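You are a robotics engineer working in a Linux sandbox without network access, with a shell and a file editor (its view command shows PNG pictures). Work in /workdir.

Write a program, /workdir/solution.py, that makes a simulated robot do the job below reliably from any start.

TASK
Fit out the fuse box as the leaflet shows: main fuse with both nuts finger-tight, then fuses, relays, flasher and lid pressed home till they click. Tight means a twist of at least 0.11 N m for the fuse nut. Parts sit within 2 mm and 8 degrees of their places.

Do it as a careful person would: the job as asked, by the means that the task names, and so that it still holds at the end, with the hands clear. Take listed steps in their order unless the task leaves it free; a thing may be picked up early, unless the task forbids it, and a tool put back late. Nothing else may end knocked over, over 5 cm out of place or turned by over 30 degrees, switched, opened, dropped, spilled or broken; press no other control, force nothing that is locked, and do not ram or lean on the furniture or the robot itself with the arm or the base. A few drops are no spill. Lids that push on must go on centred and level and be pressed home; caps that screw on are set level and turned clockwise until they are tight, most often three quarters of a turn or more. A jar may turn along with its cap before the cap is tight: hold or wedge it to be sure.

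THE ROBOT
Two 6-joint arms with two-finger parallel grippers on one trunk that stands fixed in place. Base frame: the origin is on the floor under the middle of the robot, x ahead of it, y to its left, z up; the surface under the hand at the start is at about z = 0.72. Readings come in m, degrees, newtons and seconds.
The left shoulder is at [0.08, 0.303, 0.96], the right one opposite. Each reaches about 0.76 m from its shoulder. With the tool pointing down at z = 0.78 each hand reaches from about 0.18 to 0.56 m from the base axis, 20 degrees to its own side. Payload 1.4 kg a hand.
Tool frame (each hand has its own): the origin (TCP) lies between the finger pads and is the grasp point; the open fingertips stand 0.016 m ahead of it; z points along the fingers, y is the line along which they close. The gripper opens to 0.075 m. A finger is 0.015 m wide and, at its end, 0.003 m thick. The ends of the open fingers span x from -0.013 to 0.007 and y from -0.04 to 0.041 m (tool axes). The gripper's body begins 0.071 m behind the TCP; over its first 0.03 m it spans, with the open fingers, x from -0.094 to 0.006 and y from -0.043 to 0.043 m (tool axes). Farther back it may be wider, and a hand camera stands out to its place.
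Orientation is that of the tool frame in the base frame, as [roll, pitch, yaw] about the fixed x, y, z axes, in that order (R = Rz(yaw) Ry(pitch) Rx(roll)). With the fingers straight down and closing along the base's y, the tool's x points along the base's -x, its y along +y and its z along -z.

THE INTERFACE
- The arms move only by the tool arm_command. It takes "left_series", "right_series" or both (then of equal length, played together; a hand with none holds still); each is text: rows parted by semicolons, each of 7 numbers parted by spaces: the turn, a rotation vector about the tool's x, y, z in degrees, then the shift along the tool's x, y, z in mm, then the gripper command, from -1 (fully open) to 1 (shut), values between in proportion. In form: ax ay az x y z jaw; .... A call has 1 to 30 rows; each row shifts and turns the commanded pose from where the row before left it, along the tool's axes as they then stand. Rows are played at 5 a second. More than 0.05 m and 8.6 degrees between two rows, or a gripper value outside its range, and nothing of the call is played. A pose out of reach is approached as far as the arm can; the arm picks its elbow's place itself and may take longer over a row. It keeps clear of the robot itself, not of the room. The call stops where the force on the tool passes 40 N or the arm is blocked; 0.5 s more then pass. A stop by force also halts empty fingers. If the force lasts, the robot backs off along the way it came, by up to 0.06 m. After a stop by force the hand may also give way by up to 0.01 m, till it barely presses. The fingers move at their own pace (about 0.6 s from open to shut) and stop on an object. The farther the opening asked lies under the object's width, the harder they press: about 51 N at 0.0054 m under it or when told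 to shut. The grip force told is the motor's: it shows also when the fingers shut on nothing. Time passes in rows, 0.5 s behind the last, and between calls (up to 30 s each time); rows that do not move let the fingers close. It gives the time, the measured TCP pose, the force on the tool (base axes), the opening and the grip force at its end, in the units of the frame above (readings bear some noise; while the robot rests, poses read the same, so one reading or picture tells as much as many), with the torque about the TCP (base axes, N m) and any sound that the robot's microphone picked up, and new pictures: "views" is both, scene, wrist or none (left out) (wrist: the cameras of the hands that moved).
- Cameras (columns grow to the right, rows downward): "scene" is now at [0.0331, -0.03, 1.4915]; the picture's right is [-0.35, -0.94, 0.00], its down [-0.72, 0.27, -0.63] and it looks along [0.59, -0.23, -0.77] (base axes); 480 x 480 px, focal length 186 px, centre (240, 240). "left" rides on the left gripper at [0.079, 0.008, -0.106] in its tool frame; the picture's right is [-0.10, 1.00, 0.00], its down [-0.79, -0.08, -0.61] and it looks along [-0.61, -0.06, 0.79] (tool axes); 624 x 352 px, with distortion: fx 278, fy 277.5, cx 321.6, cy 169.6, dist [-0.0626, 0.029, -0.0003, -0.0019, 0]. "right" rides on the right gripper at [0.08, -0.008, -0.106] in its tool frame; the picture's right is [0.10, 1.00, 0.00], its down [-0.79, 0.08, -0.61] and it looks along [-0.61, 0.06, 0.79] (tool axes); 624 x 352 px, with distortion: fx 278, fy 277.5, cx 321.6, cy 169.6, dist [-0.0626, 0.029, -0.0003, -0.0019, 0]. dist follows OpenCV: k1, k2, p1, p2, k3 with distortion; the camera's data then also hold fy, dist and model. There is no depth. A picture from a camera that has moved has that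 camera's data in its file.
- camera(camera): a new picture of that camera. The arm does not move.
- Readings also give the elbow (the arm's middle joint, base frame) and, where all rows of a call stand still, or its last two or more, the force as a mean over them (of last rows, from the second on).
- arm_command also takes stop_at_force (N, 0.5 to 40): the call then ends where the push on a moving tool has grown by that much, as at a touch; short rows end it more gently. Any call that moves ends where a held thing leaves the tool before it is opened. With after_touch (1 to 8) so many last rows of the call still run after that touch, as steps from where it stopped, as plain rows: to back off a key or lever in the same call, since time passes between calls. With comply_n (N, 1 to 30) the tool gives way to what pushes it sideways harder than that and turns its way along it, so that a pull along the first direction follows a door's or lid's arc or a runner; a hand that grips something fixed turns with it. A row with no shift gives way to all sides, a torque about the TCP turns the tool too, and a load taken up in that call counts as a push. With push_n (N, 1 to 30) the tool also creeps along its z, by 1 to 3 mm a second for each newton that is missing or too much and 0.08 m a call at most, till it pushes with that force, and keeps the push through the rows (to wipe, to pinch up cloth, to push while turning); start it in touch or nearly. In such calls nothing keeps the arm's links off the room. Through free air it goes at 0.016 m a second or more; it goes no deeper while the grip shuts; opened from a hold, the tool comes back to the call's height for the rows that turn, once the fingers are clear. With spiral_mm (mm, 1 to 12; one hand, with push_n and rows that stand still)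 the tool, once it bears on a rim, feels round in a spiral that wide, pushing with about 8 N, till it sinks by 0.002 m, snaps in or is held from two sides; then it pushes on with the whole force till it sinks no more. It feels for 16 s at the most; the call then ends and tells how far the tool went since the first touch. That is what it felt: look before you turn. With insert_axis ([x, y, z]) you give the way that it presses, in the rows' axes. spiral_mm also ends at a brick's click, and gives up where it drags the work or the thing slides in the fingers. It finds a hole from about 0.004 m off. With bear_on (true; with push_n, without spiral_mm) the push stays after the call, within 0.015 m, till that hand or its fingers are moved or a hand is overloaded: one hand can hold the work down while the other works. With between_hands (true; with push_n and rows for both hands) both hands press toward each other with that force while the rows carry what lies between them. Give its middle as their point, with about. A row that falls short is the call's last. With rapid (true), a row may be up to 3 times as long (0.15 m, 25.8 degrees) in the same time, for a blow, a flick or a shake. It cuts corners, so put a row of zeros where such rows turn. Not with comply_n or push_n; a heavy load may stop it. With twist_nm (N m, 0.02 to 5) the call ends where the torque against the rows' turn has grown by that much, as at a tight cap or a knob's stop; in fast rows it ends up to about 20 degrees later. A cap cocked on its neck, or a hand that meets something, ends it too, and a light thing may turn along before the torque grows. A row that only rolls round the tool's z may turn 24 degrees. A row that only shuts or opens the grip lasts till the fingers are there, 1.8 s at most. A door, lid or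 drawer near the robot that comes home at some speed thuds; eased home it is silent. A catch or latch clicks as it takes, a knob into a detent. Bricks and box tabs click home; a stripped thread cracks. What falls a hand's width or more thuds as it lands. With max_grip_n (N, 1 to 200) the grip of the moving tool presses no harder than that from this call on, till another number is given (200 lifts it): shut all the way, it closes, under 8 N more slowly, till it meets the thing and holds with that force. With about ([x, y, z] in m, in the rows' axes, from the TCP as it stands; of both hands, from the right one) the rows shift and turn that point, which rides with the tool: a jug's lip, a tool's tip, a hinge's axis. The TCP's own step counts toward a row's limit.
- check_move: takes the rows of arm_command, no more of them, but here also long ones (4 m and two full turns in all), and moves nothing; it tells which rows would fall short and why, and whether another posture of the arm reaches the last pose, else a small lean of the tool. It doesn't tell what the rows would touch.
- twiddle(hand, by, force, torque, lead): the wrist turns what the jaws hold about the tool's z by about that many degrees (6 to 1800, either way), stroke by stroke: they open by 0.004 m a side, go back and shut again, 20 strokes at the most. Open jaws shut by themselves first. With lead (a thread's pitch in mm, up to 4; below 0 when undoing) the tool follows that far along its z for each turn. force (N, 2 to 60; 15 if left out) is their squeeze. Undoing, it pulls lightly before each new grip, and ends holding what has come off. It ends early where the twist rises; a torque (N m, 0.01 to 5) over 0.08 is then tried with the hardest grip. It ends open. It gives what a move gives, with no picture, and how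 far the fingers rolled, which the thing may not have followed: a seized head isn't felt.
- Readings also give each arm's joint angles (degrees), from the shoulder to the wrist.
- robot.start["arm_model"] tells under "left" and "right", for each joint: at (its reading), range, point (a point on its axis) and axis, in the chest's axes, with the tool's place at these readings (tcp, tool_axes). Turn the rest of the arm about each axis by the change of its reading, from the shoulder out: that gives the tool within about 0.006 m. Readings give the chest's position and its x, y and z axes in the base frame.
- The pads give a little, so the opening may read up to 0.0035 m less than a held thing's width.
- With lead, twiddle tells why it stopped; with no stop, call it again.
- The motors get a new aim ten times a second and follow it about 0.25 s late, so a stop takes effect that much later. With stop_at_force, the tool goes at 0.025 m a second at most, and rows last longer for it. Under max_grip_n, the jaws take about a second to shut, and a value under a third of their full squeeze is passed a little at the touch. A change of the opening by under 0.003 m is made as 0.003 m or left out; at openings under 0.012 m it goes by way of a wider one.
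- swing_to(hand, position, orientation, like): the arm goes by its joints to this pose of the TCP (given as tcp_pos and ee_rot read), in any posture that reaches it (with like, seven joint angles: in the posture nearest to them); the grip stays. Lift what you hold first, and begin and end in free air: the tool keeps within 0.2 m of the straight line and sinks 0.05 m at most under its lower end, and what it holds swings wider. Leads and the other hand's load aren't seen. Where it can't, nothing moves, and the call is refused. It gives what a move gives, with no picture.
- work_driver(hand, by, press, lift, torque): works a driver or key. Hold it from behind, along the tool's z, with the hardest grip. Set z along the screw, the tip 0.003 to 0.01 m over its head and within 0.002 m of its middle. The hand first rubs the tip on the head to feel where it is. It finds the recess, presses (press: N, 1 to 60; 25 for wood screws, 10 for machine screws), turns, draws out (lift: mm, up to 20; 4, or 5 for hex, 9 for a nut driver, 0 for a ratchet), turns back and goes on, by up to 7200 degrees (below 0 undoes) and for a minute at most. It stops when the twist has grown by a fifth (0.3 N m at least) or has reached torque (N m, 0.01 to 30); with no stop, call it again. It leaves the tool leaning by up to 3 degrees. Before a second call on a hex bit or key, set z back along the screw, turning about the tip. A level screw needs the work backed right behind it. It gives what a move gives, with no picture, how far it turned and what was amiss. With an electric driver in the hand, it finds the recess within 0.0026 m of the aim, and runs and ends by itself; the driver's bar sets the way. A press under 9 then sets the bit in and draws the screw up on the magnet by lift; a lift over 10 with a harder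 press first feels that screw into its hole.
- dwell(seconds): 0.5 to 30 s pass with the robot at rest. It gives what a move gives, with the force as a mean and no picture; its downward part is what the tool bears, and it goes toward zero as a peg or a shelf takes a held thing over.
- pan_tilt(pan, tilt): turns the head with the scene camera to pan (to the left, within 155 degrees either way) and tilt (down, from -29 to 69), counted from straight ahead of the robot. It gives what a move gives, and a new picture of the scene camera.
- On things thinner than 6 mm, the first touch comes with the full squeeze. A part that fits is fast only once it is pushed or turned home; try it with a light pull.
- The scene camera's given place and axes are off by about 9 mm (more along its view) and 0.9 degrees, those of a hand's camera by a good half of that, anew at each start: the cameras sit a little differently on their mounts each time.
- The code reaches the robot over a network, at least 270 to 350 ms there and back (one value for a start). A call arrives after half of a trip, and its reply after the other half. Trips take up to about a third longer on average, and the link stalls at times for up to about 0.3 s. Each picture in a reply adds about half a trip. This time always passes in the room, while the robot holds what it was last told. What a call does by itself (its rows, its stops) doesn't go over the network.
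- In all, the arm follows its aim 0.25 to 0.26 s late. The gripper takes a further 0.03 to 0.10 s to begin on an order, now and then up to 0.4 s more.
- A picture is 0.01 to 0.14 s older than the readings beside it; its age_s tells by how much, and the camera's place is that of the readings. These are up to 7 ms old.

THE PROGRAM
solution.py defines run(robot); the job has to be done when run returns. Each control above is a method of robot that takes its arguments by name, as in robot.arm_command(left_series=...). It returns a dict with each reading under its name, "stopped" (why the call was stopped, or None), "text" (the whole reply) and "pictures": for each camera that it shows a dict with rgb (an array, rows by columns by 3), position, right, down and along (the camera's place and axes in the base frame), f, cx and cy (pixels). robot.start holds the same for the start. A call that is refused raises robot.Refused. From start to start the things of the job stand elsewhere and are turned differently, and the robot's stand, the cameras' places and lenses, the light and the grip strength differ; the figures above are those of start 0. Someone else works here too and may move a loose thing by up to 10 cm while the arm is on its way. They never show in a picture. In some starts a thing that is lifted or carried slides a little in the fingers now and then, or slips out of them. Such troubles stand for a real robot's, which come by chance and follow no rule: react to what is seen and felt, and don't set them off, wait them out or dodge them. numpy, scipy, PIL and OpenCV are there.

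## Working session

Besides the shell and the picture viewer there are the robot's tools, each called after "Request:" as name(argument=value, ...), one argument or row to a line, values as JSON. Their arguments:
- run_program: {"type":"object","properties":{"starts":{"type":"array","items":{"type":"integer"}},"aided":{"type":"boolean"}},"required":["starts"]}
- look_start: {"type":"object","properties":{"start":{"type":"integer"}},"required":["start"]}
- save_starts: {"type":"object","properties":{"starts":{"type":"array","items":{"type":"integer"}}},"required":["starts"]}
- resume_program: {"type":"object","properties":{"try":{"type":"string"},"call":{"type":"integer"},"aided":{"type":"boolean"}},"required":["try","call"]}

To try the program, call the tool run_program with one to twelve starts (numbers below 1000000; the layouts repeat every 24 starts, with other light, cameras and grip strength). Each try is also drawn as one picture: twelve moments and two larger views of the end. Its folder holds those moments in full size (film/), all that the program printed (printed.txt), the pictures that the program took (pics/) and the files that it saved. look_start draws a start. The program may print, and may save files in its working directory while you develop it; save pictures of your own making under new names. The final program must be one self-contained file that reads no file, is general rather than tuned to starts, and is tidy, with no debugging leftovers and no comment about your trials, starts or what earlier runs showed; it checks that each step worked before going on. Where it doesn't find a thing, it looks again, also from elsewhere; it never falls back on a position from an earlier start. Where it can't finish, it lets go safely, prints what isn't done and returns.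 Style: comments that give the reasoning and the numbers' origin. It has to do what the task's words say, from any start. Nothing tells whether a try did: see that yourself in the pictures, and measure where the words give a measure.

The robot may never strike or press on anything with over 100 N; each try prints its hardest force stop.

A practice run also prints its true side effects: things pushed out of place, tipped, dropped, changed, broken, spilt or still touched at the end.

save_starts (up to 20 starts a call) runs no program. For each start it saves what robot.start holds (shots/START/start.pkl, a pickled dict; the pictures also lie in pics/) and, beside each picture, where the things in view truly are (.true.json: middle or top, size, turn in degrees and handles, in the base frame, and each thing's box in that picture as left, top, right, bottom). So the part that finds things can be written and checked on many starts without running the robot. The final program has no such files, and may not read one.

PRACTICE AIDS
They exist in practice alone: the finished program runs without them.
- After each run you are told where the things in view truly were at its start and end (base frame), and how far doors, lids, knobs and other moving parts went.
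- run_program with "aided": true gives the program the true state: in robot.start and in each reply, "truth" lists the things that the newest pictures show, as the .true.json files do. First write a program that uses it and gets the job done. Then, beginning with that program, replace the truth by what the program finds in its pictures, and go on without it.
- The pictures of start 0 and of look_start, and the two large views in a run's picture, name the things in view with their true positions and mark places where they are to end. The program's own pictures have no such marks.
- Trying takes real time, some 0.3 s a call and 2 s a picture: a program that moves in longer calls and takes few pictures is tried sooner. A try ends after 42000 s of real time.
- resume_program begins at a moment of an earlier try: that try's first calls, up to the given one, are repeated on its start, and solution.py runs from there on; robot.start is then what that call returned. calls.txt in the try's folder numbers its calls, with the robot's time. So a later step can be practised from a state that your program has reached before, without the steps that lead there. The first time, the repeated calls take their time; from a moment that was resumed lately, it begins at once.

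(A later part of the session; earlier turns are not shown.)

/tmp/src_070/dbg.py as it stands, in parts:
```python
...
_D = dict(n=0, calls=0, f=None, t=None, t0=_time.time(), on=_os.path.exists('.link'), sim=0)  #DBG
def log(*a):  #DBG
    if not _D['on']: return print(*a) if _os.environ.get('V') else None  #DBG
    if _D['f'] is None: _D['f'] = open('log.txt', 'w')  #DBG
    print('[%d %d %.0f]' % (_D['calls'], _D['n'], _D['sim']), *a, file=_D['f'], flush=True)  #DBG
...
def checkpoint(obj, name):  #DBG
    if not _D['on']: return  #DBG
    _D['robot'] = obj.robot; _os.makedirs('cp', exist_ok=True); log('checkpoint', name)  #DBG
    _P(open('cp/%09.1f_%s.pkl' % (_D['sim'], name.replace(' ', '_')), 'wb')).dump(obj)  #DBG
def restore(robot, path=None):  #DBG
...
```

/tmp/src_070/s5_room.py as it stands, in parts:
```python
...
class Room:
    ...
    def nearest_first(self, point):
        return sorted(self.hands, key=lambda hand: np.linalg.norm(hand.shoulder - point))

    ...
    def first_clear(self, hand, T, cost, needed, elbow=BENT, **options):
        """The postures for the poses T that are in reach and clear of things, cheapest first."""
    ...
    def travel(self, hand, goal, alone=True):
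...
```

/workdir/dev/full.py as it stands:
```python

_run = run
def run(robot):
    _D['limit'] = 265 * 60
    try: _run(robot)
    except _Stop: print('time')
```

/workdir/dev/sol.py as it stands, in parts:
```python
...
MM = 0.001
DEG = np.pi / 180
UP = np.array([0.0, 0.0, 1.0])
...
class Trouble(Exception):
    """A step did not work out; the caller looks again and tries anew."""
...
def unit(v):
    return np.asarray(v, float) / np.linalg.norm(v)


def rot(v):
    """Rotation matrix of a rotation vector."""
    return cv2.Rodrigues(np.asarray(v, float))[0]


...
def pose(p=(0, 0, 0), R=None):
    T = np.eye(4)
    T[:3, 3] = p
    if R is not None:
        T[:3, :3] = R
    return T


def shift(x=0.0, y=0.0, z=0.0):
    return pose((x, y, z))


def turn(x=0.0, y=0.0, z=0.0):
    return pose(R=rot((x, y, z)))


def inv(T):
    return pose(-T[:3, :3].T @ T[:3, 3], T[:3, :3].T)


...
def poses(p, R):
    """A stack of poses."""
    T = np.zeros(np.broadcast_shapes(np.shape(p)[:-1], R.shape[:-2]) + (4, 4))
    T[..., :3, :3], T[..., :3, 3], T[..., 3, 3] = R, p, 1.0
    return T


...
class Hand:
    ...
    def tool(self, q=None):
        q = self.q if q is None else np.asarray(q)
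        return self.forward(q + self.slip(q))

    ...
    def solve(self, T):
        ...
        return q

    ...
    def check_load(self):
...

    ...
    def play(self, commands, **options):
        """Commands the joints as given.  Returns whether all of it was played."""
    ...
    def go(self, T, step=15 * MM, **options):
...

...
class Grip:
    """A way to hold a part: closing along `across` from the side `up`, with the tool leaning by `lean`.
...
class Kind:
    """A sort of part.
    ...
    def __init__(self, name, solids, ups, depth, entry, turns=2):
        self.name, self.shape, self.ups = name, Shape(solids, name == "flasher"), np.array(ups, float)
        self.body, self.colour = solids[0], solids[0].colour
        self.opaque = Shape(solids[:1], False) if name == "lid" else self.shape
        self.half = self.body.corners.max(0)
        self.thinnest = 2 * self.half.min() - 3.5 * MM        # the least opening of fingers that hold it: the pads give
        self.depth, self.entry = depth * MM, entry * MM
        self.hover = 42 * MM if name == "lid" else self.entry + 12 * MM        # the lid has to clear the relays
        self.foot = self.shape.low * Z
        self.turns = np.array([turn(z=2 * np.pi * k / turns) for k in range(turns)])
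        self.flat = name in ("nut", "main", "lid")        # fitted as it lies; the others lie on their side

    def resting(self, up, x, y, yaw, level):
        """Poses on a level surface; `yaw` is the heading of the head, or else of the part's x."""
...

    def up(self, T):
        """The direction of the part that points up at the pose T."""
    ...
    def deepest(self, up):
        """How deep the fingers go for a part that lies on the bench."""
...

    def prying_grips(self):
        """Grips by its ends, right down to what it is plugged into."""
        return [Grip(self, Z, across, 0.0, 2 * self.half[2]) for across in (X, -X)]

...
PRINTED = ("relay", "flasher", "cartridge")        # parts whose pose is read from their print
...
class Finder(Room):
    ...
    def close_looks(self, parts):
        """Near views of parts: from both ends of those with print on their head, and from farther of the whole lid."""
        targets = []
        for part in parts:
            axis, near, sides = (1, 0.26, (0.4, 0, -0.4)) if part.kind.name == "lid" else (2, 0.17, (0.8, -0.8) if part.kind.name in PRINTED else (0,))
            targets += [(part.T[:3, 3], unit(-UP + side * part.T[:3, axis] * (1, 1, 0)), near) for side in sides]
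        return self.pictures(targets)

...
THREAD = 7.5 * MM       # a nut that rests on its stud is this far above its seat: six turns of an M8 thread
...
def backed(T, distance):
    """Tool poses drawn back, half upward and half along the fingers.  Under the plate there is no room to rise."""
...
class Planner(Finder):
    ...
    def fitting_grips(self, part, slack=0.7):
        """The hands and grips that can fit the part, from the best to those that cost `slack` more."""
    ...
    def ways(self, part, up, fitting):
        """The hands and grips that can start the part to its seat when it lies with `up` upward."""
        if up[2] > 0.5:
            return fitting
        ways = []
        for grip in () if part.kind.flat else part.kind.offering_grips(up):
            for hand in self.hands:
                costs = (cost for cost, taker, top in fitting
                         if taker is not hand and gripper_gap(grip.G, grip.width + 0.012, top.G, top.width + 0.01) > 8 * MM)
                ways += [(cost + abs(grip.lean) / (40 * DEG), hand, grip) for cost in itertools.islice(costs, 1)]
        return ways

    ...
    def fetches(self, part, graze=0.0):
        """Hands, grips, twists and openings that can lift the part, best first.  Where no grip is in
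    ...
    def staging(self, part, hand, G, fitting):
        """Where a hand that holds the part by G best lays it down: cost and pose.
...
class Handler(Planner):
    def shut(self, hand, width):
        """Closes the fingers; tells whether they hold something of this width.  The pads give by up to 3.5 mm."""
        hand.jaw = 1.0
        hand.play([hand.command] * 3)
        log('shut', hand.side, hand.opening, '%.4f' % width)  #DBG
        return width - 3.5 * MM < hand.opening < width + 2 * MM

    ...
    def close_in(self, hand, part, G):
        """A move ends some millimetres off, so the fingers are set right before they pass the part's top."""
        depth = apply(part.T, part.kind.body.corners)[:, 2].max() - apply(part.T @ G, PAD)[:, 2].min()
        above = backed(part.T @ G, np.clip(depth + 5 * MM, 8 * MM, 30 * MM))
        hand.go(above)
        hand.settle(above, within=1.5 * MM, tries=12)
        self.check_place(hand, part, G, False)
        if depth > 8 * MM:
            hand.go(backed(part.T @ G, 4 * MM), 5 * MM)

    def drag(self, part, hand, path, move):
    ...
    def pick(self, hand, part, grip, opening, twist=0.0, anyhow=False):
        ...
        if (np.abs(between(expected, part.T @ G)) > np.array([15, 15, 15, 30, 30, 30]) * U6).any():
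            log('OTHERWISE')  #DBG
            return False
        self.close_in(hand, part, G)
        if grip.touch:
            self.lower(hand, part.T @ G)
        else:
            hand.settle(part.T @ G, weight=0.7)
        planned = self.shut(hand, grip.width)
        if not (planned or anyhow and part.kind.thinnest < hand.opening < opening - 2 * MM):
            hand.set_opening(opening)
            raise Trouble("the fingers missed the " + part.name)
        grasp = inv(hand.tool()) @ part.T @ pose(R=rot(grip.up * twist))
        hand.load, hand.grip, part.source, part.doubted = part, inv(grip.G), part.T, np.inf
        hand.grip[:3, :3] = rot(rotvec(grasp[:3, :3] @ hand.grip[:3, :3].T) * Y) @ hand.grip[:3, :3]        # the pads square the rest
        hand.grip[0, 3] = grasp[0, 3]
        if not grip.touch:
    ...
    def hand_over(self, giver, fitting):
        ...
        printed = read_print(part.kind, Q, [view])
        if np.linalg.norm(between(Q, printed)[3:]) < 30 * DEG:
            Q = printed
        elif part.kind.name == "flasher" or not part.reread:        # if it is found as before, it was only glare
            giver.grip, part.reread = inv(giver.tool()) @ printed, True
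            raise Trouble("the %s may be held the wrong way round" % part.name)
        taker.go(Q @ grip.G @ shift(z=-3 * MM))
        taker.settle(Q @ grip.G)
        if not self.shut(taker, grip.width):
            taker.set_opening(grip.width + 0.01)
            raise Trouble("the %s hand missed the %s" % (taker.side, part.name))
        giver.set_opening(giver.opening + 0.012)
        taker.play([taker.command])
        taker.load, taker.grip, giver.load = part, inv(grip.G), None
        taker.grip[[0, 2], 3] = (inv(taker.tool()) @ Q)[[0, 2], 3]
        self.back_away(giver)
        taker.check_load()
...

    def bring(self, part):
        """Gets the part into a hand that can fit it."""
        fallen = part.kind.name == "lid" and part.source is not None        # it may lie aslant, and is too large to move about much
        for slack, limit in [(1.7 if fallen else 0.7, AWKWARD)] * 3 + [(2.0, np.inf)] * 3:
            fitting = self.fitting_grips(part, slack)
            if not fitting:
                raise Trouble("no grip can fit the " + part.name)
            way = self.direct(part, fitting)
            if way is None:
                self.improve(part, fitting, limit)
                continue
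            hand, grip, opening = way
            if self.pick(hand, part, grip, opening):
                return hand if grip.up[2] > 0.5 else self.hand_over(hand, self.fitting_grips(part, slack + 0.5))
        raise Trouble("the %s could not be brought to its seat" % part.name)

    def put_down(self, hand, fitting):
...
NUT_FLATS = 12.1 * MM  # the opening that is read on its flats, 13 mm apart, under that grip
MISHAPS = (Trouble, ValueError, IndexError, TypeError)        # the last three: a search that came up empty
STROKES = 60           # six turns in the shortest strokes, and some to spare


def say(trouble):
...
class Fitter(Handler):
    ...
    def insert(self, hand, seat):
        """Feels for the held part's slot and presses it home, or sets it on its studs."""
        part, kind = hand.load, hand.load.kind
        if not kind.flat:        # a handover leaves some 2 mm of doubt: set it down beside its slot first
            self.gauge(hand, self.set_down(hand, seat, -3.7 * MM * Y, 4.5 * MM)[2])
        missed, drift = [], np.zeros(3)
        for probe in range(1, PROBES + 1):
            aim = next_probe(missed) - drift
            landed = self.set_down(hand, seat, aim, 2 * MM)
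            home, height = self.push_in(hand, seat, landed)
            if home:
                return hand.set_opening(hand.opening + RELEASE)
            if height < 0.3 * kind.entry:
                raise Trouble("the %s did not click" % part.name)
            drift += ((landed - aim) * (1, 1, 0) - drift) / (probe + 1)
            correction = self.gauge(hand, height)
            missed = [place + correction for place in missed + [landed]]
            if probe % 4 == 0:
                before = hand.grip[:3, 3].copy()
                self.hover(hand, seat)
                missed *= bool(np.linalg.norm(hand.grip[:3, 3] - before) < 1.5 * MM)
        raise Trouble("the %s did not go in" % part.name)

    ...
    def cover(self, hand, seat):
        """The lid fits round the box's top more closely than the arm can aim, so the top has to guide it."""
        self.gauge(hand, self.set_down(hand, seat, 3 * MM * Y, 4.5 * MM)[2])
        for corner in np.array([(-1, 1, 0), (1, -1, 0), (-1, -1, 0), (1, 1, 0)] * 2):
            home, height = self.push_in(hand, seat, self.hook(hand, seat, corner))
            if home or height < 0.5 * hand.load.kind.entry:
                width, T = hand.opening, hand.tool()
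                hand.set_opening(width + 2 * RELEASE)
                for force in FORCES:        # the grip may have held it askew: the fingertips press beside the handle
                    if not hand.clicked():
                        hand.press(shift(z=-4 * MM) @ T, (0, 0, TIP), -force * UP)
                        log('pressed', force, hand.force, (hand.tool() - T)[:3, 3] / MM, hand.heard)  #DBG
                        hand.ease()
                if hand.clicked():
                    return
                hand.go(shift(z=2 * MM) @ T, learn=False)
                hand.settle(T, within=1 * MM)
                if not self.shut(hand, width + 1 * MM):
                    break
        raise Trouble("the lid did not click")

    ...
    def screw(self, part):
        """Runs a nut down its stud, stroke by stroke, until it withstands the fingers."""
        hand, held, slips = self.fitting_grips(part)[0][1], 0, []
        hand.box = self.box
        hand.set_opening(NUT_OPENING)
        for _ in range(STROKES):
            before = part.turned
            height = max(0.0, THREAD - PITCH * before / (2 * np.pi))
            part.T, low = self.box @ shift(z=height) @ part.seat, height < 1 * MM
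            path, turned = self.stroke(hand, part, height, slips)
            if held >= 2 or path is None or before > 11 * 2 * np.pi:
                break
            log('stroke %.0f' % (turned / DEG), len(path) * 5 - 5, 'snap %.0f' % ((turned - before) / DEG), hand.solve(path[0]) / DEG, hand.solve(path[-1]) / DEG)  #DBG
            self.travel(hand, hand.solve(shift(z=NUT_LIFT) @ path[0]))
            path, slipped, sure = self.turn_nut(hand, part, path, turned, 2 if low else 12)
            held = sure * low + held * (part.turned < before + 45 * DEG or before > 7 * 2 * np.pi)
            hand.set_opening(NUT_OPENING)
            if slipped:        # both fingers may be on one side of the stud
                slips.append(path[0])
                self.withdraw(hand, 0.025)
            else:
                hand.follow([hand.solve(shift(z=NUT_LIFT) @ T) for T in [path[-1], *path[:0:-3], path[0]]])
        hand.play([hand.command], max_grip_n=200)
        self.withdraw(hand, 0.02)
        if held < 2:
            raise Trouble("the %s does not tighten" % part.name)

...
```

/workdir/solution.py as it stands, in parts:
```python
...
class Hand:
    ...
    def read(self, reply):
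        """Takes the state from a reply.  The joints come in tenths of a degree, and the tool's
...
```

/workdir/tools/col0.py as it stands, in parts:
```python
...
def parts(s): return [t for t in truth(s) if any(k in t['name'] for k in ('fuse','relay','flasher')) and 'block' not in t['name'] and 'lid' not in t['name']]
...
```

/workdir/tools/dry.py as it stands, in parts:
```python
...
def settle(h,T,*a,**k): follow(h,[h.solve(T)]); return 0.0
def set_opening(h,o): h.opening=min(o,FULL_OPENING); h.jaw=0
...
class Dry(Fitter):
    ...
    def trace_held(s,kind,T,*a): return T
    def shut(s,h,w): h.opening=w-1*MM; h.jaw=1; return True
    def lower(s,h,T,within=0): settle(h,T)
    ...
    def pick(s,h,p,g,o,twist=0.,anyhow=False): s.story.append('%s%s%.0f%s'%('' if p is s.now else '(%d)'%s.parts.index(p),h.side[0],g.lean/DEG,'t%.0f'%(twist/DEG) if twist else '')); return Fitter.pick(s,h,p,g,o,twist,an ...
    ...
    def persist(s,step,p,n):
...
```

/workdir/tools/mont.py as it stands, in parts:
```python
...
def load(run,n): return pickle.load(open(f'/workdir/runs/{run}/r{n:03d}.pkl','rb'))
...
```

```bash
cd /workdir; tools/ed dev/full.py <<'E'
sub('s3k','''        self.thinnest = 2 * self.half.min() - 3.5 * MM        # the least opening of fingers that hold it: the pads give
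''','''        self.give = (2.2 if name == "nut" else 3.5) * MM        # of the pads, at most; a nut's widths differ by only 3 mm
        self.thinnest = 2 * self.half.min() - self.give        # the least opening of fingers that hold it
''','''    def prying_grips(self):''','''    def righting_grips(self, up):
        """Grips that leave one end free, and lean so far that the hand can stand it on that end."""
        return [Grip(self, up, sign * np.cross(Z, up), -40 * DEG, self.deepest(up), 1 * MM) for sign in (-1, 1)]

    def prying_grips(self):''')
sub('s7','''            return fitting
        ways = []
''','''            return fitting
        if part.kind.name == "nut":
            return [(fitting[0][0], hand, grip) for hand in self.hands for grip in part.kind.righting_grips(up)]
        ways = []
''')
sub('s8','''    def shut(self, hand, width):
        """Closes the fingers; tells whether they hold something of this width.  The pads give by up to 3.5 mm."""''','''    def shut(self, hand, kind, width):
        """Closes the fingers; tells whether they hold a part of this kind by this width."""''',
'width - 3.5 * MM < hand','width - kind.give < hand',
'self.shut(hand, grip.width)','self.shut(hand, part.kind, grip.width)',
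'self.shut(taker, grip.width)','self.shut(taker, part.kind, grip.width)',
'''        if depth > 8 * MM:
            hand.go(backed(part.T @ G, 4 * MM), 5 * MM)
''','''        near = backed(part.T @ G, 4 * MM)
        for last in (False, False, True) * (depth > 8 * MM):
            hand.go(near, 5 * MM)
            if last or hand.force[2] < 2.5 or hand.tool()[2, 3] < near[2, 3] + 2 * MM:
                break
            log('STOOD', hand.force, (hand.tool() - near)[:3, 3] / MM)  #DBG
            hand.go(shift(z=8 * MM) @ hand.tool(), learn=False)        # a finger stands on the part, and would tip it over
            hand.settle(backed(part.T @ G, depth + 3 * MM), within=1.5 * MM, tries=12)
''',
'''            if self.pick(hand, part, grip, opening):
                return hand if grip.up[2] > 0.5 else self.hand_over(hand, self.fitting_grips(part, slack + 0.5))
''','''            if not self.pick(hand, part, grip, opening):
                continue
            if grip.up[2] > 0.5:
                return hand
            if not part.kind.flat:
                return self.hand_over(hand, self.fitting_grips(part, slack + 0.5))
            self.stand_up(hand, fitting)
''',
'''    def bring(self, part):''','''    def stand_up(self, hand, fitting):
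        """Sets a nut that has been lifted from its side down on its free end."""
        part = hand.load
        hand.grip = hand.grip @ turn(x=np.pi * (hand.grip[0, 2] > 0))
        part.T = pose(part.T[:3, 3])
        self.put_down(hand, fitting)
        self.search_again(part)

    def bring(self, part):''')
sub('s8','(False, False, True) * (depth > 8 * MM)','(False, False, True) if depth > 8 * MM else ()')
sub('s9','self.shut(hand, width + 1 * MM)','self.shut(hand, hand.load.kind, width + 1 * MM)',
'''            if home:
                return hand.set_opening''','''            if kind.name == "nut" and height < THREAD / 2:
                raise Trouble("the %s went past its stud" % part.name)
            if home:
                return hand.set_opening''',
'''            if held >= 2 or path is None or before > 11 * 2 * np.pi:''','''            if held >= 2 or path is None or before > 11 * 2 * np.pi or len(slips) > SLIPS or not part.fitted:''',
'''            held = sure * low +''','''            part.fitted = low or abs(hand.opening - BARE_STUD) > 0.7 * MM
            held = sure * low +''',
'''MISHAPS =''','''BARE_STUD = 7.3 * MM   # and the one on an M8 stud that has lost its nut
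MISHAPS =''',
'''STROKES = 60           # six turns in the shortest strokes, and some to spare
''','''STROKES = 60           # six turns in the shortest strokes, and some to spare
SLIPS = 12             # strokes in which the fingers may come off the nut
''')
sub('s9','part.fitted = low or abs','part.fitted = height < 5 * MM or abs')
sub('s6','''            axis, near, sides = (1, 0.26, (0.4, 0, -0.4)) if part.kind.name == "lid" else (2, 0.17, (0.8, -0.8) if part.kind.name in PRINTED else (0,))
            targets += [(part.T[:3, 3], unit(-UP + side * part.T[:3, axis] * (1, 1, 0)), near) for side in sides]
''','''            near, slants = 0.17, np.outer((0.8, -0.8) if part.kind.name in PRINTED else 0, part.T[:3, 2])
            if part.kind.name == "lid":
                near, slants = 0.26, np.outer((0.4, 0, -0.4), part.T[:3, 1])
            if part.kind.name == "nut" and part.upset:
                slants = np.array([(0, 0, 0), (-0.9, 0, 0), (0.4, 0.8, 0), (0.4, -0.8, 0)])
            targets += [(part.T[:3, 3], unit(slant * (1, 1, 0) - UP), near) for slant in slants]
''','''from both ends of those with print on their head, and from farther of the whole lid."""''','''from both ends of those with print on their head, from farther of the whole lid,
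        and from all round of a nut that may have tipped over."""')
E
sed -i 's/def shut(s,h,w)/def shut(s,h,k,w)/' tools/dry.py
sed -n '/def view_posture/,/def pictures/p' src/s5_room.py
cat > dev/e26.py <<'E'

def run(robot):
    s, r = fresh(robot); _D['limit'] = 17 * 60; nut = r.parts[1]; rng = np.random.default_rng(s); mode = s % 2
    drops = [1] * 6
    def truth():
        h = r.nearest_first(nut.T[:3, 3])[0]; t = robot.camera(camera=h.side).get('truth')
        log('TRUTH', nut.T[:3, 3] / MM, nut.T[:3, 2], [x for x in (t.values() if isinstance(t, dict) else t or []) if 'nut' in str(x)[:60]])
    def in_hand(self, hand, T):
        if hand.load is nut and drops:
            drops.pop()
            P = self.staging(nut, hand, inv(hand.grip), self.fitting_grips(nut))[1]
            self.travel(hand, hand.solve(shift(z=0.03) @ P @ inv(hand.grip)))
            Ts = poses(P[:3, 3] + (0, 0, .075), Rotation.from_rotvec(rng.normal(size=(3000, 3)) * .8).as_matrix() @ P[:3, :3])
            Ts = Ts[(Ts[:, 2, 2] < .55) & (Ts[:, 2, 2] > .2)] @ inv(hand.grip)
            self.travel(hand, next(self.first_clear(hand, Ts, lambda q: np.abs(q - hand.q).max(1), .02)))
            log('DROP'); hand.set_opening(hand.opening + .02); hand.jaw = 1.; hand.play([hand.command] * 4)
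            hand.check_load()
        Finder.in_hand(self, hand, T)
    def search_again(self, part):
        Finder.search_again(self, part); truth(); checkpoint(self, 'again')
    Fitter.search_again = search_again
    try:
        if s in FLIP:
            r.persist(r.fit, r.parts[0], 2)
            hand = r.bring(nut); F = r.fitting_grips(nut); r.put_down(hand, F)
            for k in range(2):      # onto its side, head known
                o = [o for o in r.fetches(nut) if abs(o[2].lean + 40 * DEG) < .01 and o[2].depth > .009][0]
                g = Grip(nut.kind, Z, o[2].G[:3, 1], -40 * DEG, .009)
                g = Grip(nut.kind, Z, o[2].G[:3, 1], -40 * DEG, .009, -2 * MM)
                if r.pick(o[1], nut, g, o[4]): break
            hand = o[1]; up = nut.kind.up(turn(y=172 * DEG) @ inv(g.G)); up = up if up[2] < .5 else nut.kind.up(turn(y=188 * DEG) @ inv(g.G))
            nut.T = nut.kind.resting(up, *nut.T[:2, 3], 0.0, r.bench); r.put_down(hand, F); head = nut.T[:3, 2].copy(); log('HEAD', head)
            r.search_again(nut)
            if nut.T[:3, 2] @ head < 0: nut.T = pose(nut.T[:3, 3], rot(np.pi * UP) @ nut.T[:3, :3])
            both = Kind.righting_grips; Kind.righting_grips = lambda k, up: both(k, up)[1:]
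            r.persist(r.fit, nut, 2)
        else:
            Fitter.in_hand = in_hand; r.parts[0].T = r.parts[0].T
            r.persist(r.fit, nut, 7)
    except _Stop: print('time')
FLIP = (109, 113)
def fresh(robot, name='found'):
    import glob
    s = int(_os.getcwd().split('start')[-1]); r = restore(robot, sorted(glob.glob('/workdir/runs/*_start%d/cp/*_%s.pkl' % (s, name)))[-1])
    for h in r.hands: h.command = h.q.copy()
    return s, r
E
sed -n '/^def restore/,/^def [a-qs-z]/p' src/dbg.py; grep -n 'def checkpoint' -A6 src/dbg.py
```

```text
    def view_posture(self, hand, target, near, needed=25 * MM, way=-UP):
        """A posture that shows `target` from about the distance `near`, looking along `way`; or None."""
        distance, lean, roll, side = combinations(near * np.array([1, 1.15, 1.3, 1.5, 1.8]), np.arange(-30, 56, 5) * DEG,
                                                  np.arange(-90, 91, 30) * DEG, np.array([-15, 0, 15]) * DEG)
        T, sight = self.view_poses(hand, target, distance, lean, roll, side)
        way = unit(way - (max(0, 0.21 - target[0]) / 0.06, 0, 0))        # so that the plate does not hide it
        cost = np.log(distance / np.clip(sight @ way, 0.05, 1) ** 2) + 0.05 * np.abs(roll) + 0.2 * np.abs(side)
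        return next(self.first_clear(hand, T, lambda q: cost + 0.1 * np.abs(q[:, 5] - hand.q[5]), needed), None)

    def look(self, hand):
        hand.play([hand.command], views="wrist")       # the arm creeps on for a moment after a move
        return hand.view(hand.reply["pictures"][hand.side])

    def picture(self, hand, posture):
        """A view from a posture.  If the arm stops short, the view is as good for being known."""
        with contextlib.suppress(Trouble):
            self.travel(hand, posture)
        if np.abs(posture - hand.q).max() > 3 * DEG: log('PICTURE short', hand.stop, (posture - hand.q) / DEG)  #DBG
        return self.look(hand)

    def pictures(self, targets):
def restore(robot, path=None):  #DBG
    import glob; _D['robot'] = robot  #DBG
    if path is None:  #DBG
        c = glob.glob('/workdir/runs/*_start%s/cp/*.pkl' % _os.getcwd().split('start')[-1])  #DBG
        path = min(sorted(c)[::-1], key=lambda f: round(abs(float(f.split('/')[-1].split('_')[0]) - robot.start['time']), 1))  #DBG
    log('restore', path, robot and robot.start['time']); obj = _U(open(path, 'rb')).load()  #DBG
    if getattr(obj, 'block', None) is None: obj.block = obj.box @ BLOCK_PLACE  #DBG
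    for p in obj.parts: p.__dict__.setdefault('shunned', []); p.__dict__.setdefault('upset', False); p.__dict__.setdefault('ends', None); p.__dict__.setdefault('shade', -0.3 * bool(p.black)); p.doubted = np.inf; p.black = None if p.name == 'flasher' else p.black  #DBG
    for h in obj.hands: h.errors = np.r_[h.errors, 0][:18]  #DBG
    for h in obj.hands if robot else (): q = h.q; h.read(robot.start); log('drift', (h.q - q) / DEG)  #DBG
    return obj  #DBG
_S = []  #DBG
def shot(v, shapes, text='', centre=None, size=None):  #DBG
40:def checkpoint(obj, name):  #DBG
41-    if not _D['on']: return  #DBG
42-    _D['robot'] = obj.robot; _os.makedirs('cp', exist_ok=True); log('checkpoint', name)  #DBG
43-    _P(open('cp/%09.1f_%s.pkl' % (_D['sim'], name.replace(' ', '_')), 'wb')).dump(obj)  #DBG
44-def restore(robot, path=None):  #DBG
45-    import glob; _D['robot'] = robot  #DBG
46-    if path is None:  #DBG  File "<stdin>", line 78
    ''','''from both ends of those with print on their head, and from farther of the whole lid."""''','''from both ends of those with print on their head, from farther of the whole lid,
                                                                                                      ^
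SyntaxError: unterminated triple-quoted string literal (detected at line 79)
```

```bash
cd /workdir; tools/ed dev/e26.py <<'E'
sub('s3k','''        self.thinnest = 2 * self.half.min() - 3.5 * MM        # the least opening of fingers that hold it: the pads give
''','''        self.give = (2.2 if name == "nut" else 3.5) * MM        # of the pads, at most; a nut's widths differ by only 3 mm
        self.thinnest = 2 * self.half.min() - self.give        # the least opening of fingers that hold it
''','''    def prying_grips(self):''','''    def righting_grips(self, up):
        """Grips that leave one end free, and lean so far that the hand can stand it on that end."""
        return [Grip(self, up, sign * np.cross(Z, up), -40 * DEG, self.deepest(up), 1 * MM) for sign in (-1, 1)]

    def prying_grips(self):''')
sub('s7','''            return fitting
        ways = []
''','''            return fitting
        if part.kind.name == "nut":
            return [(fitting[0][0], hand, grip) for hand in self.hands for grip in part.kind.righting_grips(up)]
        ways = []
''')
sub('s8','''    def shut(self, hand, width):
        """Closes the fingers; tells whether they hold something of this width.  The pads give by up to 3.5 mm."""''','''    def shut(self, hand, kind, width):
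        """Closes the fingers; tells whether they hold a part of this kind by this width."""''',
'width - 3.5 * MM < hand','width - kind.give < hand',
'self.shut(hand, grip.width)','self.shut(hand, part.kind, grip.width)',
'self.shut(taker, grip.width)','self.shut(taker, part.kind, grip.width)',
'''        if depth > 8 * MM:
            hand.go(backed(part.T @ G, 4 * MM), 5 * MM)
''','''        near = backed(part.T @ G, 4 * MM)
        for last in (False, False, True) if depth > 8 * MM else ():
            hand.go(near, 5 * MM)
            if last or hand.force[2] < 2.5 or hand.tool()[2, 3] < near[2, 3] + 2 * MM:
                break
            log('STOOD', hand.force, (hand.tool() - near)[:3, 3] / MM)  #DBG
            hand.go(shift(z=8 * MM) @ hand.tool(), learn=False)        # a finger stands on the part, and would tip it over
            hand.settle(backed(part.T @ G, depth + 3 * MM), within=1.5 * MM, tries=12)
''',
'''            if self.pick(hand, part, grip, opening):
                return hand if grip.up[2] > 0.5 else self.hand_over(hand, self.fitting_grips(part, slack + 0.5))
''','''            if not self.pick(hand, part, grip, opening):
                continue
            if grip.up[2] > 0.5:
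                return hand
            if not part.kind.flat:
                return self.hand_over(hand, self.fitting_grips(part, slack + 0.5))
            self.stand_up(hand, fitting)
''',
'''    def bring(self, part):''','''    def stand_up(self, hand, fitting):
        """Sets a nut that has been lifted from its side down on its free end."""
        part = hand.load
        hand.grip = hand.grip @ turn(x=np.pi * (hand.grip[0, 2] > 0))
        part.T = pose(part.T[:3, 3])
        self.put_down(hand, fitting)
        self.search_again(part)

    def bring(self, part):''')
sub('s9','self.shut(hand, width + 1 * MM)','self.shut(hand, hand.load.kind, width + 1 * MM)',
'''            if home:
                return hand.set_opening''','''            if kind.name == "nut" and height < THREAD / 2:
                raise Trouble("the %s went past its stud" % part.name)
            if home:
                return hand.set_opening''',
'''            if held >= 2 or path is None or before > 11 * 2 * np.pi:''','''            if held >= 2 or path is None or before > 11 * 2 * np.pi or len(slips) > SLIPS or not part.fitted:''',
'''            held = sure * low +''','''            part.fitted = height < 5 * MM or abs(hand.opening - BARE_STUD) > 0.7 * MM
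            held = sure * low +''',
'''MISHAPS =''','''BARE_STUD = 7.3 * MM   # and the one on an M8 stud that has lost its nut
MISHAPS =''',
'''STROKES = 60           # six turns in the shortest strokes, and some to spare
''','''STROKES = 60           # six turns in the shortest strokes, and some to spare
SLIPS = 12             # strokes in which the fingers may come off the nut
''')
sub('s6','''            axis, near, sides = (1, 0.26, (0.4, 0, -0.4)) if part.kind.name == "lid" else (2, 0.17, (0.8, -0.8) if part.kind.name in PRINTED else (0,))
            targets += [(part.T[:3, 3], unit(-UP + side * part.T[:3, axis] * (1, 1, 0)), near) for side in sides]
''','''            near, slants = 0.17, np.outer((0.8, -0.8) if part.kind.name in PRINTED else 0, part.T[:3, 2])
            if part.kind.name == "lid":
                near, slants = 0.26, np.outer((0.4, 0, -0.4), part.T[:3, 1])
            if part.kind.name == "nut" and part.upset:
                slants = np.array([(0, 0, 0), (-0.9, 0, 0), (0.4, 0.8, 0), (0.4, -0.8, 0)])
            targets += [(part.T[:3, 3], unit(slant * (1, 1, 0) - UP), near) for slant in slants]
''','print on their head, and from farther of the whole lid.','print on their head, from farther of the whole lid,\n        and from all round of a nut that may have tipped over.')
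E
python3 -c "import ast;ast.parse(open('/workdir/solution.py').read())"; grep -n 'class _P' -A8 src/dbg.py | cut -c1-200
```

```text
32:class _P(_pk.Pickler):  #DBG
33-    def persistent_id(self, o):  #DBG
34-        if o is _D.get('robot', 0): return 'robot'  #DBG
35-        if isinstance(o, type) and globals().get(o.__name__) is o and o.__module__ == View.__module__: return 'c' + o.__name__  #DBG
36-        if isinstance(o, Kind): return 'k' + [k for k, v in KINDS.items() if v is o][0]  #DBG
37-        if isinstance(o, np.ndarray) and o.ndim > 1 and o.shape[:2] == (352, 624): return 'none'  #DBG
38-class _U(_pk.Unpickler):  #DBG
39-    def persistent_load(self, p): return _D.get('robot') if p == 'robot' else None if p == 'none' else KINDS[p[1:]] if p[0] == 'k' else globals()[p[1:]]  #DBG
40-def checkpoint(obj, name):  #DBG
```

Request:
run_program(
  starts=[108,109,110,111,113,114],
  aided=true,
)

```text
start 108: the program ran to its end; ended at 1032 s after 506 calls; force stops 1, the hardest at 40 N; side effects: none; picture: runs/071_start108/film.png
truly, at the start (base frame, m): main fuse middle [0.539, 0.206, 0.726], turned 22.0 degrees; ten amp fuse middle [0.317, -0.158, 0.722], turned 65.0 degrees; fifteen amp fuse middle [0.675, -0.315, 0.722], turned -158.0 degrees; twenty amp fuse middle [0.48, 0.077, 0.722], turned 140.0 degrees; ten amp fuse middle [0.479, 0.032, 0.722], turned 174.0 degrees; thirty amp fuse middle [0.404, 0.074, 0.722], turned -160.0 degrees; fifteen amp fuse middle [0.69, -0.41, 0.722], turned -9.0 degrees; five amp fuse middle [0.344, -0.219, 0.722], turned 79.0 degrees; twenty amp fuse middle [0.392, -0.404, 0.722], turned 65.0 degrees; horn relay middle [0.42, -0.037, 0.734], turned 60.0 degrees; fan relay middle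 [0.763, -0.31, 0.734], turned -35.0 degrees; pump relay middle [0.736, 0.055, 0.734], turned 80.0 degrees; flasher unit middle [0.34, -0.289, 0.734], turned -89.0 degrees; cartridge fuse middle [0.398, -0.288, 0.726], turned 83.0 degrees; fuse nut middle [0.459, -0.073, 0.725], turned -160.0 degrees; fuse nut middle [0.578, 0.315, 0.725], turned -161.0 degrees
truly, at the end (base frame, m): main fuse middle [0.539, 0.206, 0.726], turned 22.0 degrees; ten amp fuse middle [0.317, -0.159, 0.722], turned -116.0 degrees; twenty amp fuse middle [0.48, 0.077, 0.722], turned 140.0 degrees; ten amp fuse middle [0.479, 0.032, 0.722], turned 174.0 degrees; thirty amp fuse middle [0.404, 0.074, 0.722], turned -160.0 degrees; fifteen amp fuse middle [0.69, -0.41, 0.722], turned -9.0 degrees; five amp fuse middle [0.344, -0.219, 0.722], turned 79.0 degrees; twenty amp fuse middle [0.392, -0.404, 0.722], turned 65.0 degrees; horn relay middle [0.426, -0.011, 0.734], turned 55.0 degrees; fan relay middle [0.763, -0.31, 0.734], turned -35.0 degrees; pump relay middle [0.736, 0.055, 0.734], turned 80.0 degrees; flasher unit middle [0.34, -0.289, 0.734], turned -89.0 degrees; cartridge fuse middle [0.398, -0.288, 0.726], turned 83.0 degrees; cartridge fuse middle [0.752, -0.226, 0.726], turned -178.0 degrees; fuse nut middle [0.459, -0.073, 0.725], turned -160.0 degrees; fuse nut middle [0.343, 0.007, 0.725], turned 136.0 degrees

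start 109: the program crashed; ended at 169 s after 84 calls; force stops 0; side effects: none; picture: runs/071_start109/film.png
truly, at the start (base frame, m): main fuse middle [0.376, 0.2, 0.726], turned -178.0 degrees; ten amp fuse middle [0.329, -0.136, 0.722], turned 7.0 degrees; fifteen amp fuse middle [0.369, -0.544, 0.722], turned 38.0 degrees; twenty amp fuse middle [0.208, -0.335, 0.722], turned 168.0 degrees; ten amp fuse middle [0.299, -0.267, 0.722], turned -149.0 degrees; thirty amp fuse middle [0.375, -0.253, 0.722], turned -71.0 degrees; fifteen amp fuse middle [0.357, -0.084, 0.722], turned -138.0 degrees; five amp fuse middle [0.6, -0.353, 0.722], turned 171.0 degrees; twenty amp fuse middle [0.26, -0.241, 0.722], turned -6.0 degrees; horn relay middle [0.63, -0.278, 0.734], turned -147.0 degrees; fan relay middle [0.601, -0.054, 0.734], turned -71.0 degrees; pump relay middle [0.263, -0.388, 0.734], turned -62.0 degrees; flasher unit middle [0.616, -0.423, 0.734], turned -151.0 degrees; cartridge fuse middle [0.608, -0.517, 0.726], turned -93.0 degrees; cartridge fuse middle [0.424, -0.581, 0.726], turned 57.0 degrees; fuse nut middle [0.636, -0.219, 0.725], turned 61.0 degrees
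truly, at the end (base frame, m): main fuse middle [0.488, -0.189, 0.757], turned -96.0 degrees; ten amp fuse middle [0.329, -0.136, 0.722], turned 7.0 degrees; fifteen amp fuse middle [0.369, -0.544, 0.722], turned 38.0 degrees; twenty amp fuse middle [0.208, -0.335, 0.722], turned 168.0 degrees; ten amp fuse middle [0.299, -0.267, 0.722], turned -149.0 degrees; thirty amp fuse middle [0.375, -0.253, 0.722], turned -71.0 degrees; twenty amp fuse middle [0.26, -0.241, 0.722], turned -6.0 degrees; fan relay middle [0.601, -0.054, 0.734], turned -71.0 degrees; pump relay middle [0.263, -0.388, 0.734], turned -62.0 degrees; cartridge fuse middle [0.424, -0.581, 0.726], turned 57.0 degrees; fuse nut middle [0.636, -0.219, 0.725], turned 61.0 degrees; fuse nut middle [0.323, -0.002, 0.725], turned 76.0 degrees; fuse box lid middle [0.568, 0.086, 0.749], turned -171.0 degrees; long lead boot middle [0.534, 0.46, 0.728], turned -6.0 degrees; long lead boot middle [0.577, 0.455, 0.728], turned -6.0 degrees; fuse block middle [0.476, -0.401, 0.728], turned -96.0 degrees
Traceback (most recent call last):
  File "solution.py", line 2843, in run
    o = [o for o in r.fetches(nut) if abs(o[2].lean + 40 * DEG) < .01 and o[2].depth > .009][0]
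        ~~~~~~~~~~~~~~~~~~~~~~~~~~~~~~~~~~~~~~~~~~~~~~~~~~~~~~~~~~~~~~~~~~~~~~~~~~~~~~~~~~~~^^^
IndexError: list index out of range

start 110: the program ran to its end; ended at 1087 s after 480 calls; force stops 0; side effects: none; picture: runs/071_start110/film.png
truly, at the start (base frame, m): main fuse middle [0.333, 0.08, 0.726], turned -50.0 degrees; ten amp fuse middle [0.586, -0.444, 0.722], turned 81.0 degrees; fifteen amp fuse middle [0.351, -0.243, 0.722], turned 98.0 degrees; twenty amp fuse middle [0.322, -0.435, 0.722], turned -143.0 degrees; ten amp fuse middle [0.359, -0.364, 0.722], turned -154.0 degrees; thirty amp fuse middle [0.631, -0.44, 0.722], turned 154.0 degrees; fifteen amp fuse middle [0.66, -0.122, 0.722], turned 5.0 degrees; five amp fuse middle [0.601, -0.357, 0.722], turned 22.0 degrees; twenty amp fuse middle [0.603, -0.181, 0.722], turned -48.0 degrees; horn relay middle [0.308, -0.212, 0.734], turned -86.0 degrees; fan relay middle [0.439, -0.208, 0.737], turned -95.0 degrees; pump relay middle [0.631, -0.261, 0.734], turned -97.0 degrees; flasher unit middle [0.272, -0.347, 0.734], turned 89.0 degrees; cartridge fuse middle [0.343, -0.017, 0.726], turned -57.0 degrees; fuse nut middle [0.309, 0.185, 0.725], turned 128.0 degrees; fuse nut middle [0.347, 0.27, 0.725], turned 52.0 degrees
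truly, at the end (base frame, m): main fuse middle [0.337, 0.083, 0.726], turned -58.0 degrees; ten amp fuse middle [0.586, -0.444, 0.722], turned 81.0 degrees; fifteen amp fuse middle [0.351, -0.243, 0.722], turned 98.0 degrees; twenty amp fuse middle [0.322, -0.435, 0.722], turned -143.0 degrees; ten amp fuse middle [0.359, -0.364, 0.722], turned -154.0 degrees; twenty amp fuse middle [0.603, -0.181, 0.722], turned -48.0 degrees; horn relay middle [0.308, -0.212, 0.734], turned -86.0 degrees; pump relay middle [0.631, -0.261, 0.734], turned -97.0 degrees; flasher unit middle [0.272, -0.347, 0.734], turned 89.0 degrees; cartridge fuse middle [0.397, 0.065, 0.726], turned -52.0 degrees; fuse nut middle [0.295, 0.012, 0.727], turned -154.0 degrees; fuse nut middle [0.17, -0.114, 0.725], turned 8.0 degrees; fuse box lid middle [0.531, 0.146, 0.749], turned -176.0 degrees; fuse block middle [0.484, -0.343, 0.728], turned -95.0 degrees
time

start 111: the program ran to its end; ended at 1080 s after 493 calls; force stops 0; side effects: fb nut0 on the floor; picture: runs/071_start111/film.png
truly, at the start (base frame, m): main fuse middle [0.376, 0.064, 0.726], turned -144.0 degrees; ten amp fuse middle [0.642, -0.288, 0.722], turned 74.0 degrees; fifteen amp fuse middle [0.565, -0.274, 0.722], turned 8.0 degrees; twenty amp fuse middle [0.553, -0.011, 0.722], turned 56.0 degrees; thirty amp fuse middle [0.288, -0.266, 0.722], turned -169.0 degrees; fifteen amp fuse middle [0.361, -0.172, 0.722], turned -107.0 degrees; five amp fuse middle [0.573, -0.338, 0.722], turned 91.0 degrees; twenty amp fuse middle [0.362, -0.563, 0.722], turned -40.0 degrees; fan relay middle [0.651, -0.206, 0.734], turned 179.0 degrees; pump relay middle [0.324, -0.424, 0.734], turned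 -12.0 degrees; flasher unit middle [0.503, -0.556, 0.734], turned -77.0 degrees; cartridge fuse middle [0.384, -0.051, 0.726], turned -80.0 degrees; fuse nut middle [0.521, 0.036, 0.725], turned -136.0 degrees; fuse nut middle [0.316, 0.139, 0.725], turned -55.0 degrees; fuse box lid middle [0.68, 0.098, 0.749], turned -106.0 degrees; fuse block middle [0.443, -0.382, 0.728], turned -104.0 degrees
truly, at the end (base frame, m): main fuse middle [0.376, 0.064, 0.726], turned -144.0 degrees; fifteen amp fuse middle [0.565, -0.274, 0.722], turned 8.0 degrees; twenty amp fuse middle [0.553, -0.011, 0.722], turned 56.0 degrees; fan relay middle [0.651, -0.206, 0.734], turned 179.0 degrees; flasher unit middle [0.503, -0.556, 0.734], turned -77.0 degrees; cartridge fuse middle [0.212, -0.357, 0.726], turned 50.0 degrees; fuse nut middle [0.237, 0.109, 0.725], turned 10.0 degrees; fuse box lid middle [0.68, 0.098, 0.749], turned -106.0 degrees; fuse box leaflet middle [0.811, -0.259, 0.853], turned -103.0 degrees; fuse block middle [0.443, -0.382, 0.728], turned -104.0 degrees; short lead boot middle [0.585, 0.526, 0.728], turned 166.0 degrees; long lead boot middle [0.618, 0.463, 0.728], turned -14.0 degrees
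time

start 113: the program crashed; ended at 186 s after 92 calls; force stops 0; side effects: none; picture: runs/071_start113/film.png
truly, at the start (base frame, m): main fuse middle [0.294, 0.214, 0.726], turned 113.0 degrees; ten amp fuse middle [0.285, -0.235, 0.722], turned -101.0 degrees; twenty amp fuse middle [0.373, -0.473, 0.722], turned -36.0 degrees; thirty amp fuse middle [0.356, -0.044, 0.722], turned 75.0 degrees; fifteen amp fuse middle [0.533, -0.312, 0.722], turned 21.0 degrees; five amp fuse middle [0.404, 0.153, 0.722], turned -18.0 degrees; twenty amp fuse middle [0.548, -0.147, 0.722], turned 10.0 degrees; horn relay middle [0.371, -0.407, 0.734], turned 69.0 degrees; fan relay middle [0.607, -0.028, 0.734], turned -65.0 degrees; pump relay middle [0.481, -0.414, 0.734], turned -13.0 degrees; flasher unit middle [0.552, -0.236, 0.734], turned -59.0 degrees; cartridge fuse middle [0.598, -0.126, 0.726], turned 62.0 degrees; cartridge fuse middle [0.252, -0.176, 0.726], turned 37.0 degrees; fuse nut middle [0.415, 0.277, 0.725], turned 112.0 degrees; fuse nut middle [0.311, 0.045, 0.725], turned 58.0 degrees; fuse box lid middle [0.599, 0.267, 0.749], turned 78.0 degrees
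truly, at the end (base frame, m): main fuse middle [0.457, -0.051, 0.757], turned 77.0 degrees; ten amp fuse middle [0.285, -0.235, 0.722], turned -101.0 degrees; fifteen amp fuse middle [0.264, -0.344, 0.722], turned 82.0 degrees; twenty amp fuse middle [0.373, -0.473, 0.722], turned -36.0 degrees; ten amp fuse middle [0.203, -0.179, 0.722], turned -51.0 degrees; thirty amp fuse middle [0.356, -0.044, 0.722], turned 75.0 degrees; fifteen amp fuse middle [0.533, -0.312, 0.722], turned 21.0 degrees; five amp fuse middle [0.404, 0.153, 0.722], turned -18.0 degrees; horn relay middle [0.371, -0.407, 0.734], turned 69.0 degrees; fan relay middle [0.607, -0.028, 0.734], turned -65.0 degrees; pump relay middle [0.481, -0.414, 0.734], turned -13.0 degrees; flasher unit middle [0.552, -0.236, 0.734], turned -59.0 degrees; cartridge fuse middle [0.252, -0.176, 0.726], turned 37.0 degrees; fuse nut middle [0.299, -0.022, 0.725], turned -90.0 degrees; fuse nut middle [0.311, 0.045, 0.725], turned 58.0 degrees; fuse box lid middle [0.599, 0.267, 0.749], turned 78.0 degrees
Traceback (most recent call last):
  File "solution.py", line 2843, in run
    o = [o for o in r.fetches(nut) if abs(o[2].lean + 40 * DEG) < .01 and o[2].depth > .009][0]
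        ~~~~~~~~~~~~~~~~~~~~~~~~~~~~~~~~~~~~~~~~~~~~~~~~~~~~~~~~~~~~~~~~~~~~~~~~~~~~~~~~~~~~^^^
IndexError: list index out of range

start 114: the program ran to its end; ended at 1038 s after 475 calls; force stops 0; side effects: fb nut1 is still touched; picture: runs/071_start114/film.png
truly, at the start (base frame, m): main fuse middle [0.247, 0.086, 0.726], turned 18.0 degrees; ten amp fuse middle [0.69, 0.168, 0.722], turned 16.0 degrees; fifteen amp fuse middle [0.655, 0.092, 0.722], turned 23.0 degrees; twenty amp fuse middle [0.729, 0.094, 0.722], turned -153.0 degrees; ten amp fuse middle [0.72, -0.011, 0.722], turned -135.0 degrees; thirty amp fuse middle [0.505, 0.116, 0.727], turned -50.0 degrees; fifteen amp fuse middle [0.507, 0.097, 0.722], turned 60.0 degrees; five amp fuse middle [0.339, -0.009, 0.722], turned 12.0 degrees; twenty amp fuse middle [0.364, -0.082, 0.722], turned -170.0 degrees; horn relay middle [0.613, 0.202, 0.734], turned -125.0 degrees; fan relay middle [0.277, 0.04, 0.734], turned -108.0 degrees; pump relay middle [0.508, 0.248, 0.734], turned 11.0 degrees; flasher unit middle [0.353, 0.078, 0.734], turned -55.0 degrees; cartridge fuse middle [0.441, -0.114, 0.726], turned -134.0 degrees; cartridge fuse middle [0.692, 0.018, 0.726], turned 86.0 degrees; fuse nut middle [0.373, 0.038, 0.725], turned 146.0 degrees
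truly, at the end (base frame, m): main fuse middle [0.247, 0.086, 0.726], turned 18.0 degrees; ten amp fuse middle [0.69, 0.168, 0.722], turned 16.0 degrees; five amp fuse middle [0.353, -0.002, 0.722], turned 177.0 degrees; twenty amp fuse middle [0.364, -0.082, 0.722], turned -170.0 degrees; horn relay middle [0.613, 0.202, 0.734], turned -125.0 degrees; fan relay middle [0.276, 0.044, 0.734], turned -117.0 degrees; pump relay middle [0.508, 0.248, 0.734], turned 11.0 degrees; cartridge fuse middle [0.441, -0.114, 0.726], turned -134.0 degrees; fuse nut middle [0.278, -0.037, 0.727], turned -59.0 degrees; fuse box lid middle [0.236, 0.54, 0.749], turned 129.0 degrees; fuse block middle [0.541, -0.017, 0.728], turned -60.0 degrees
time
```

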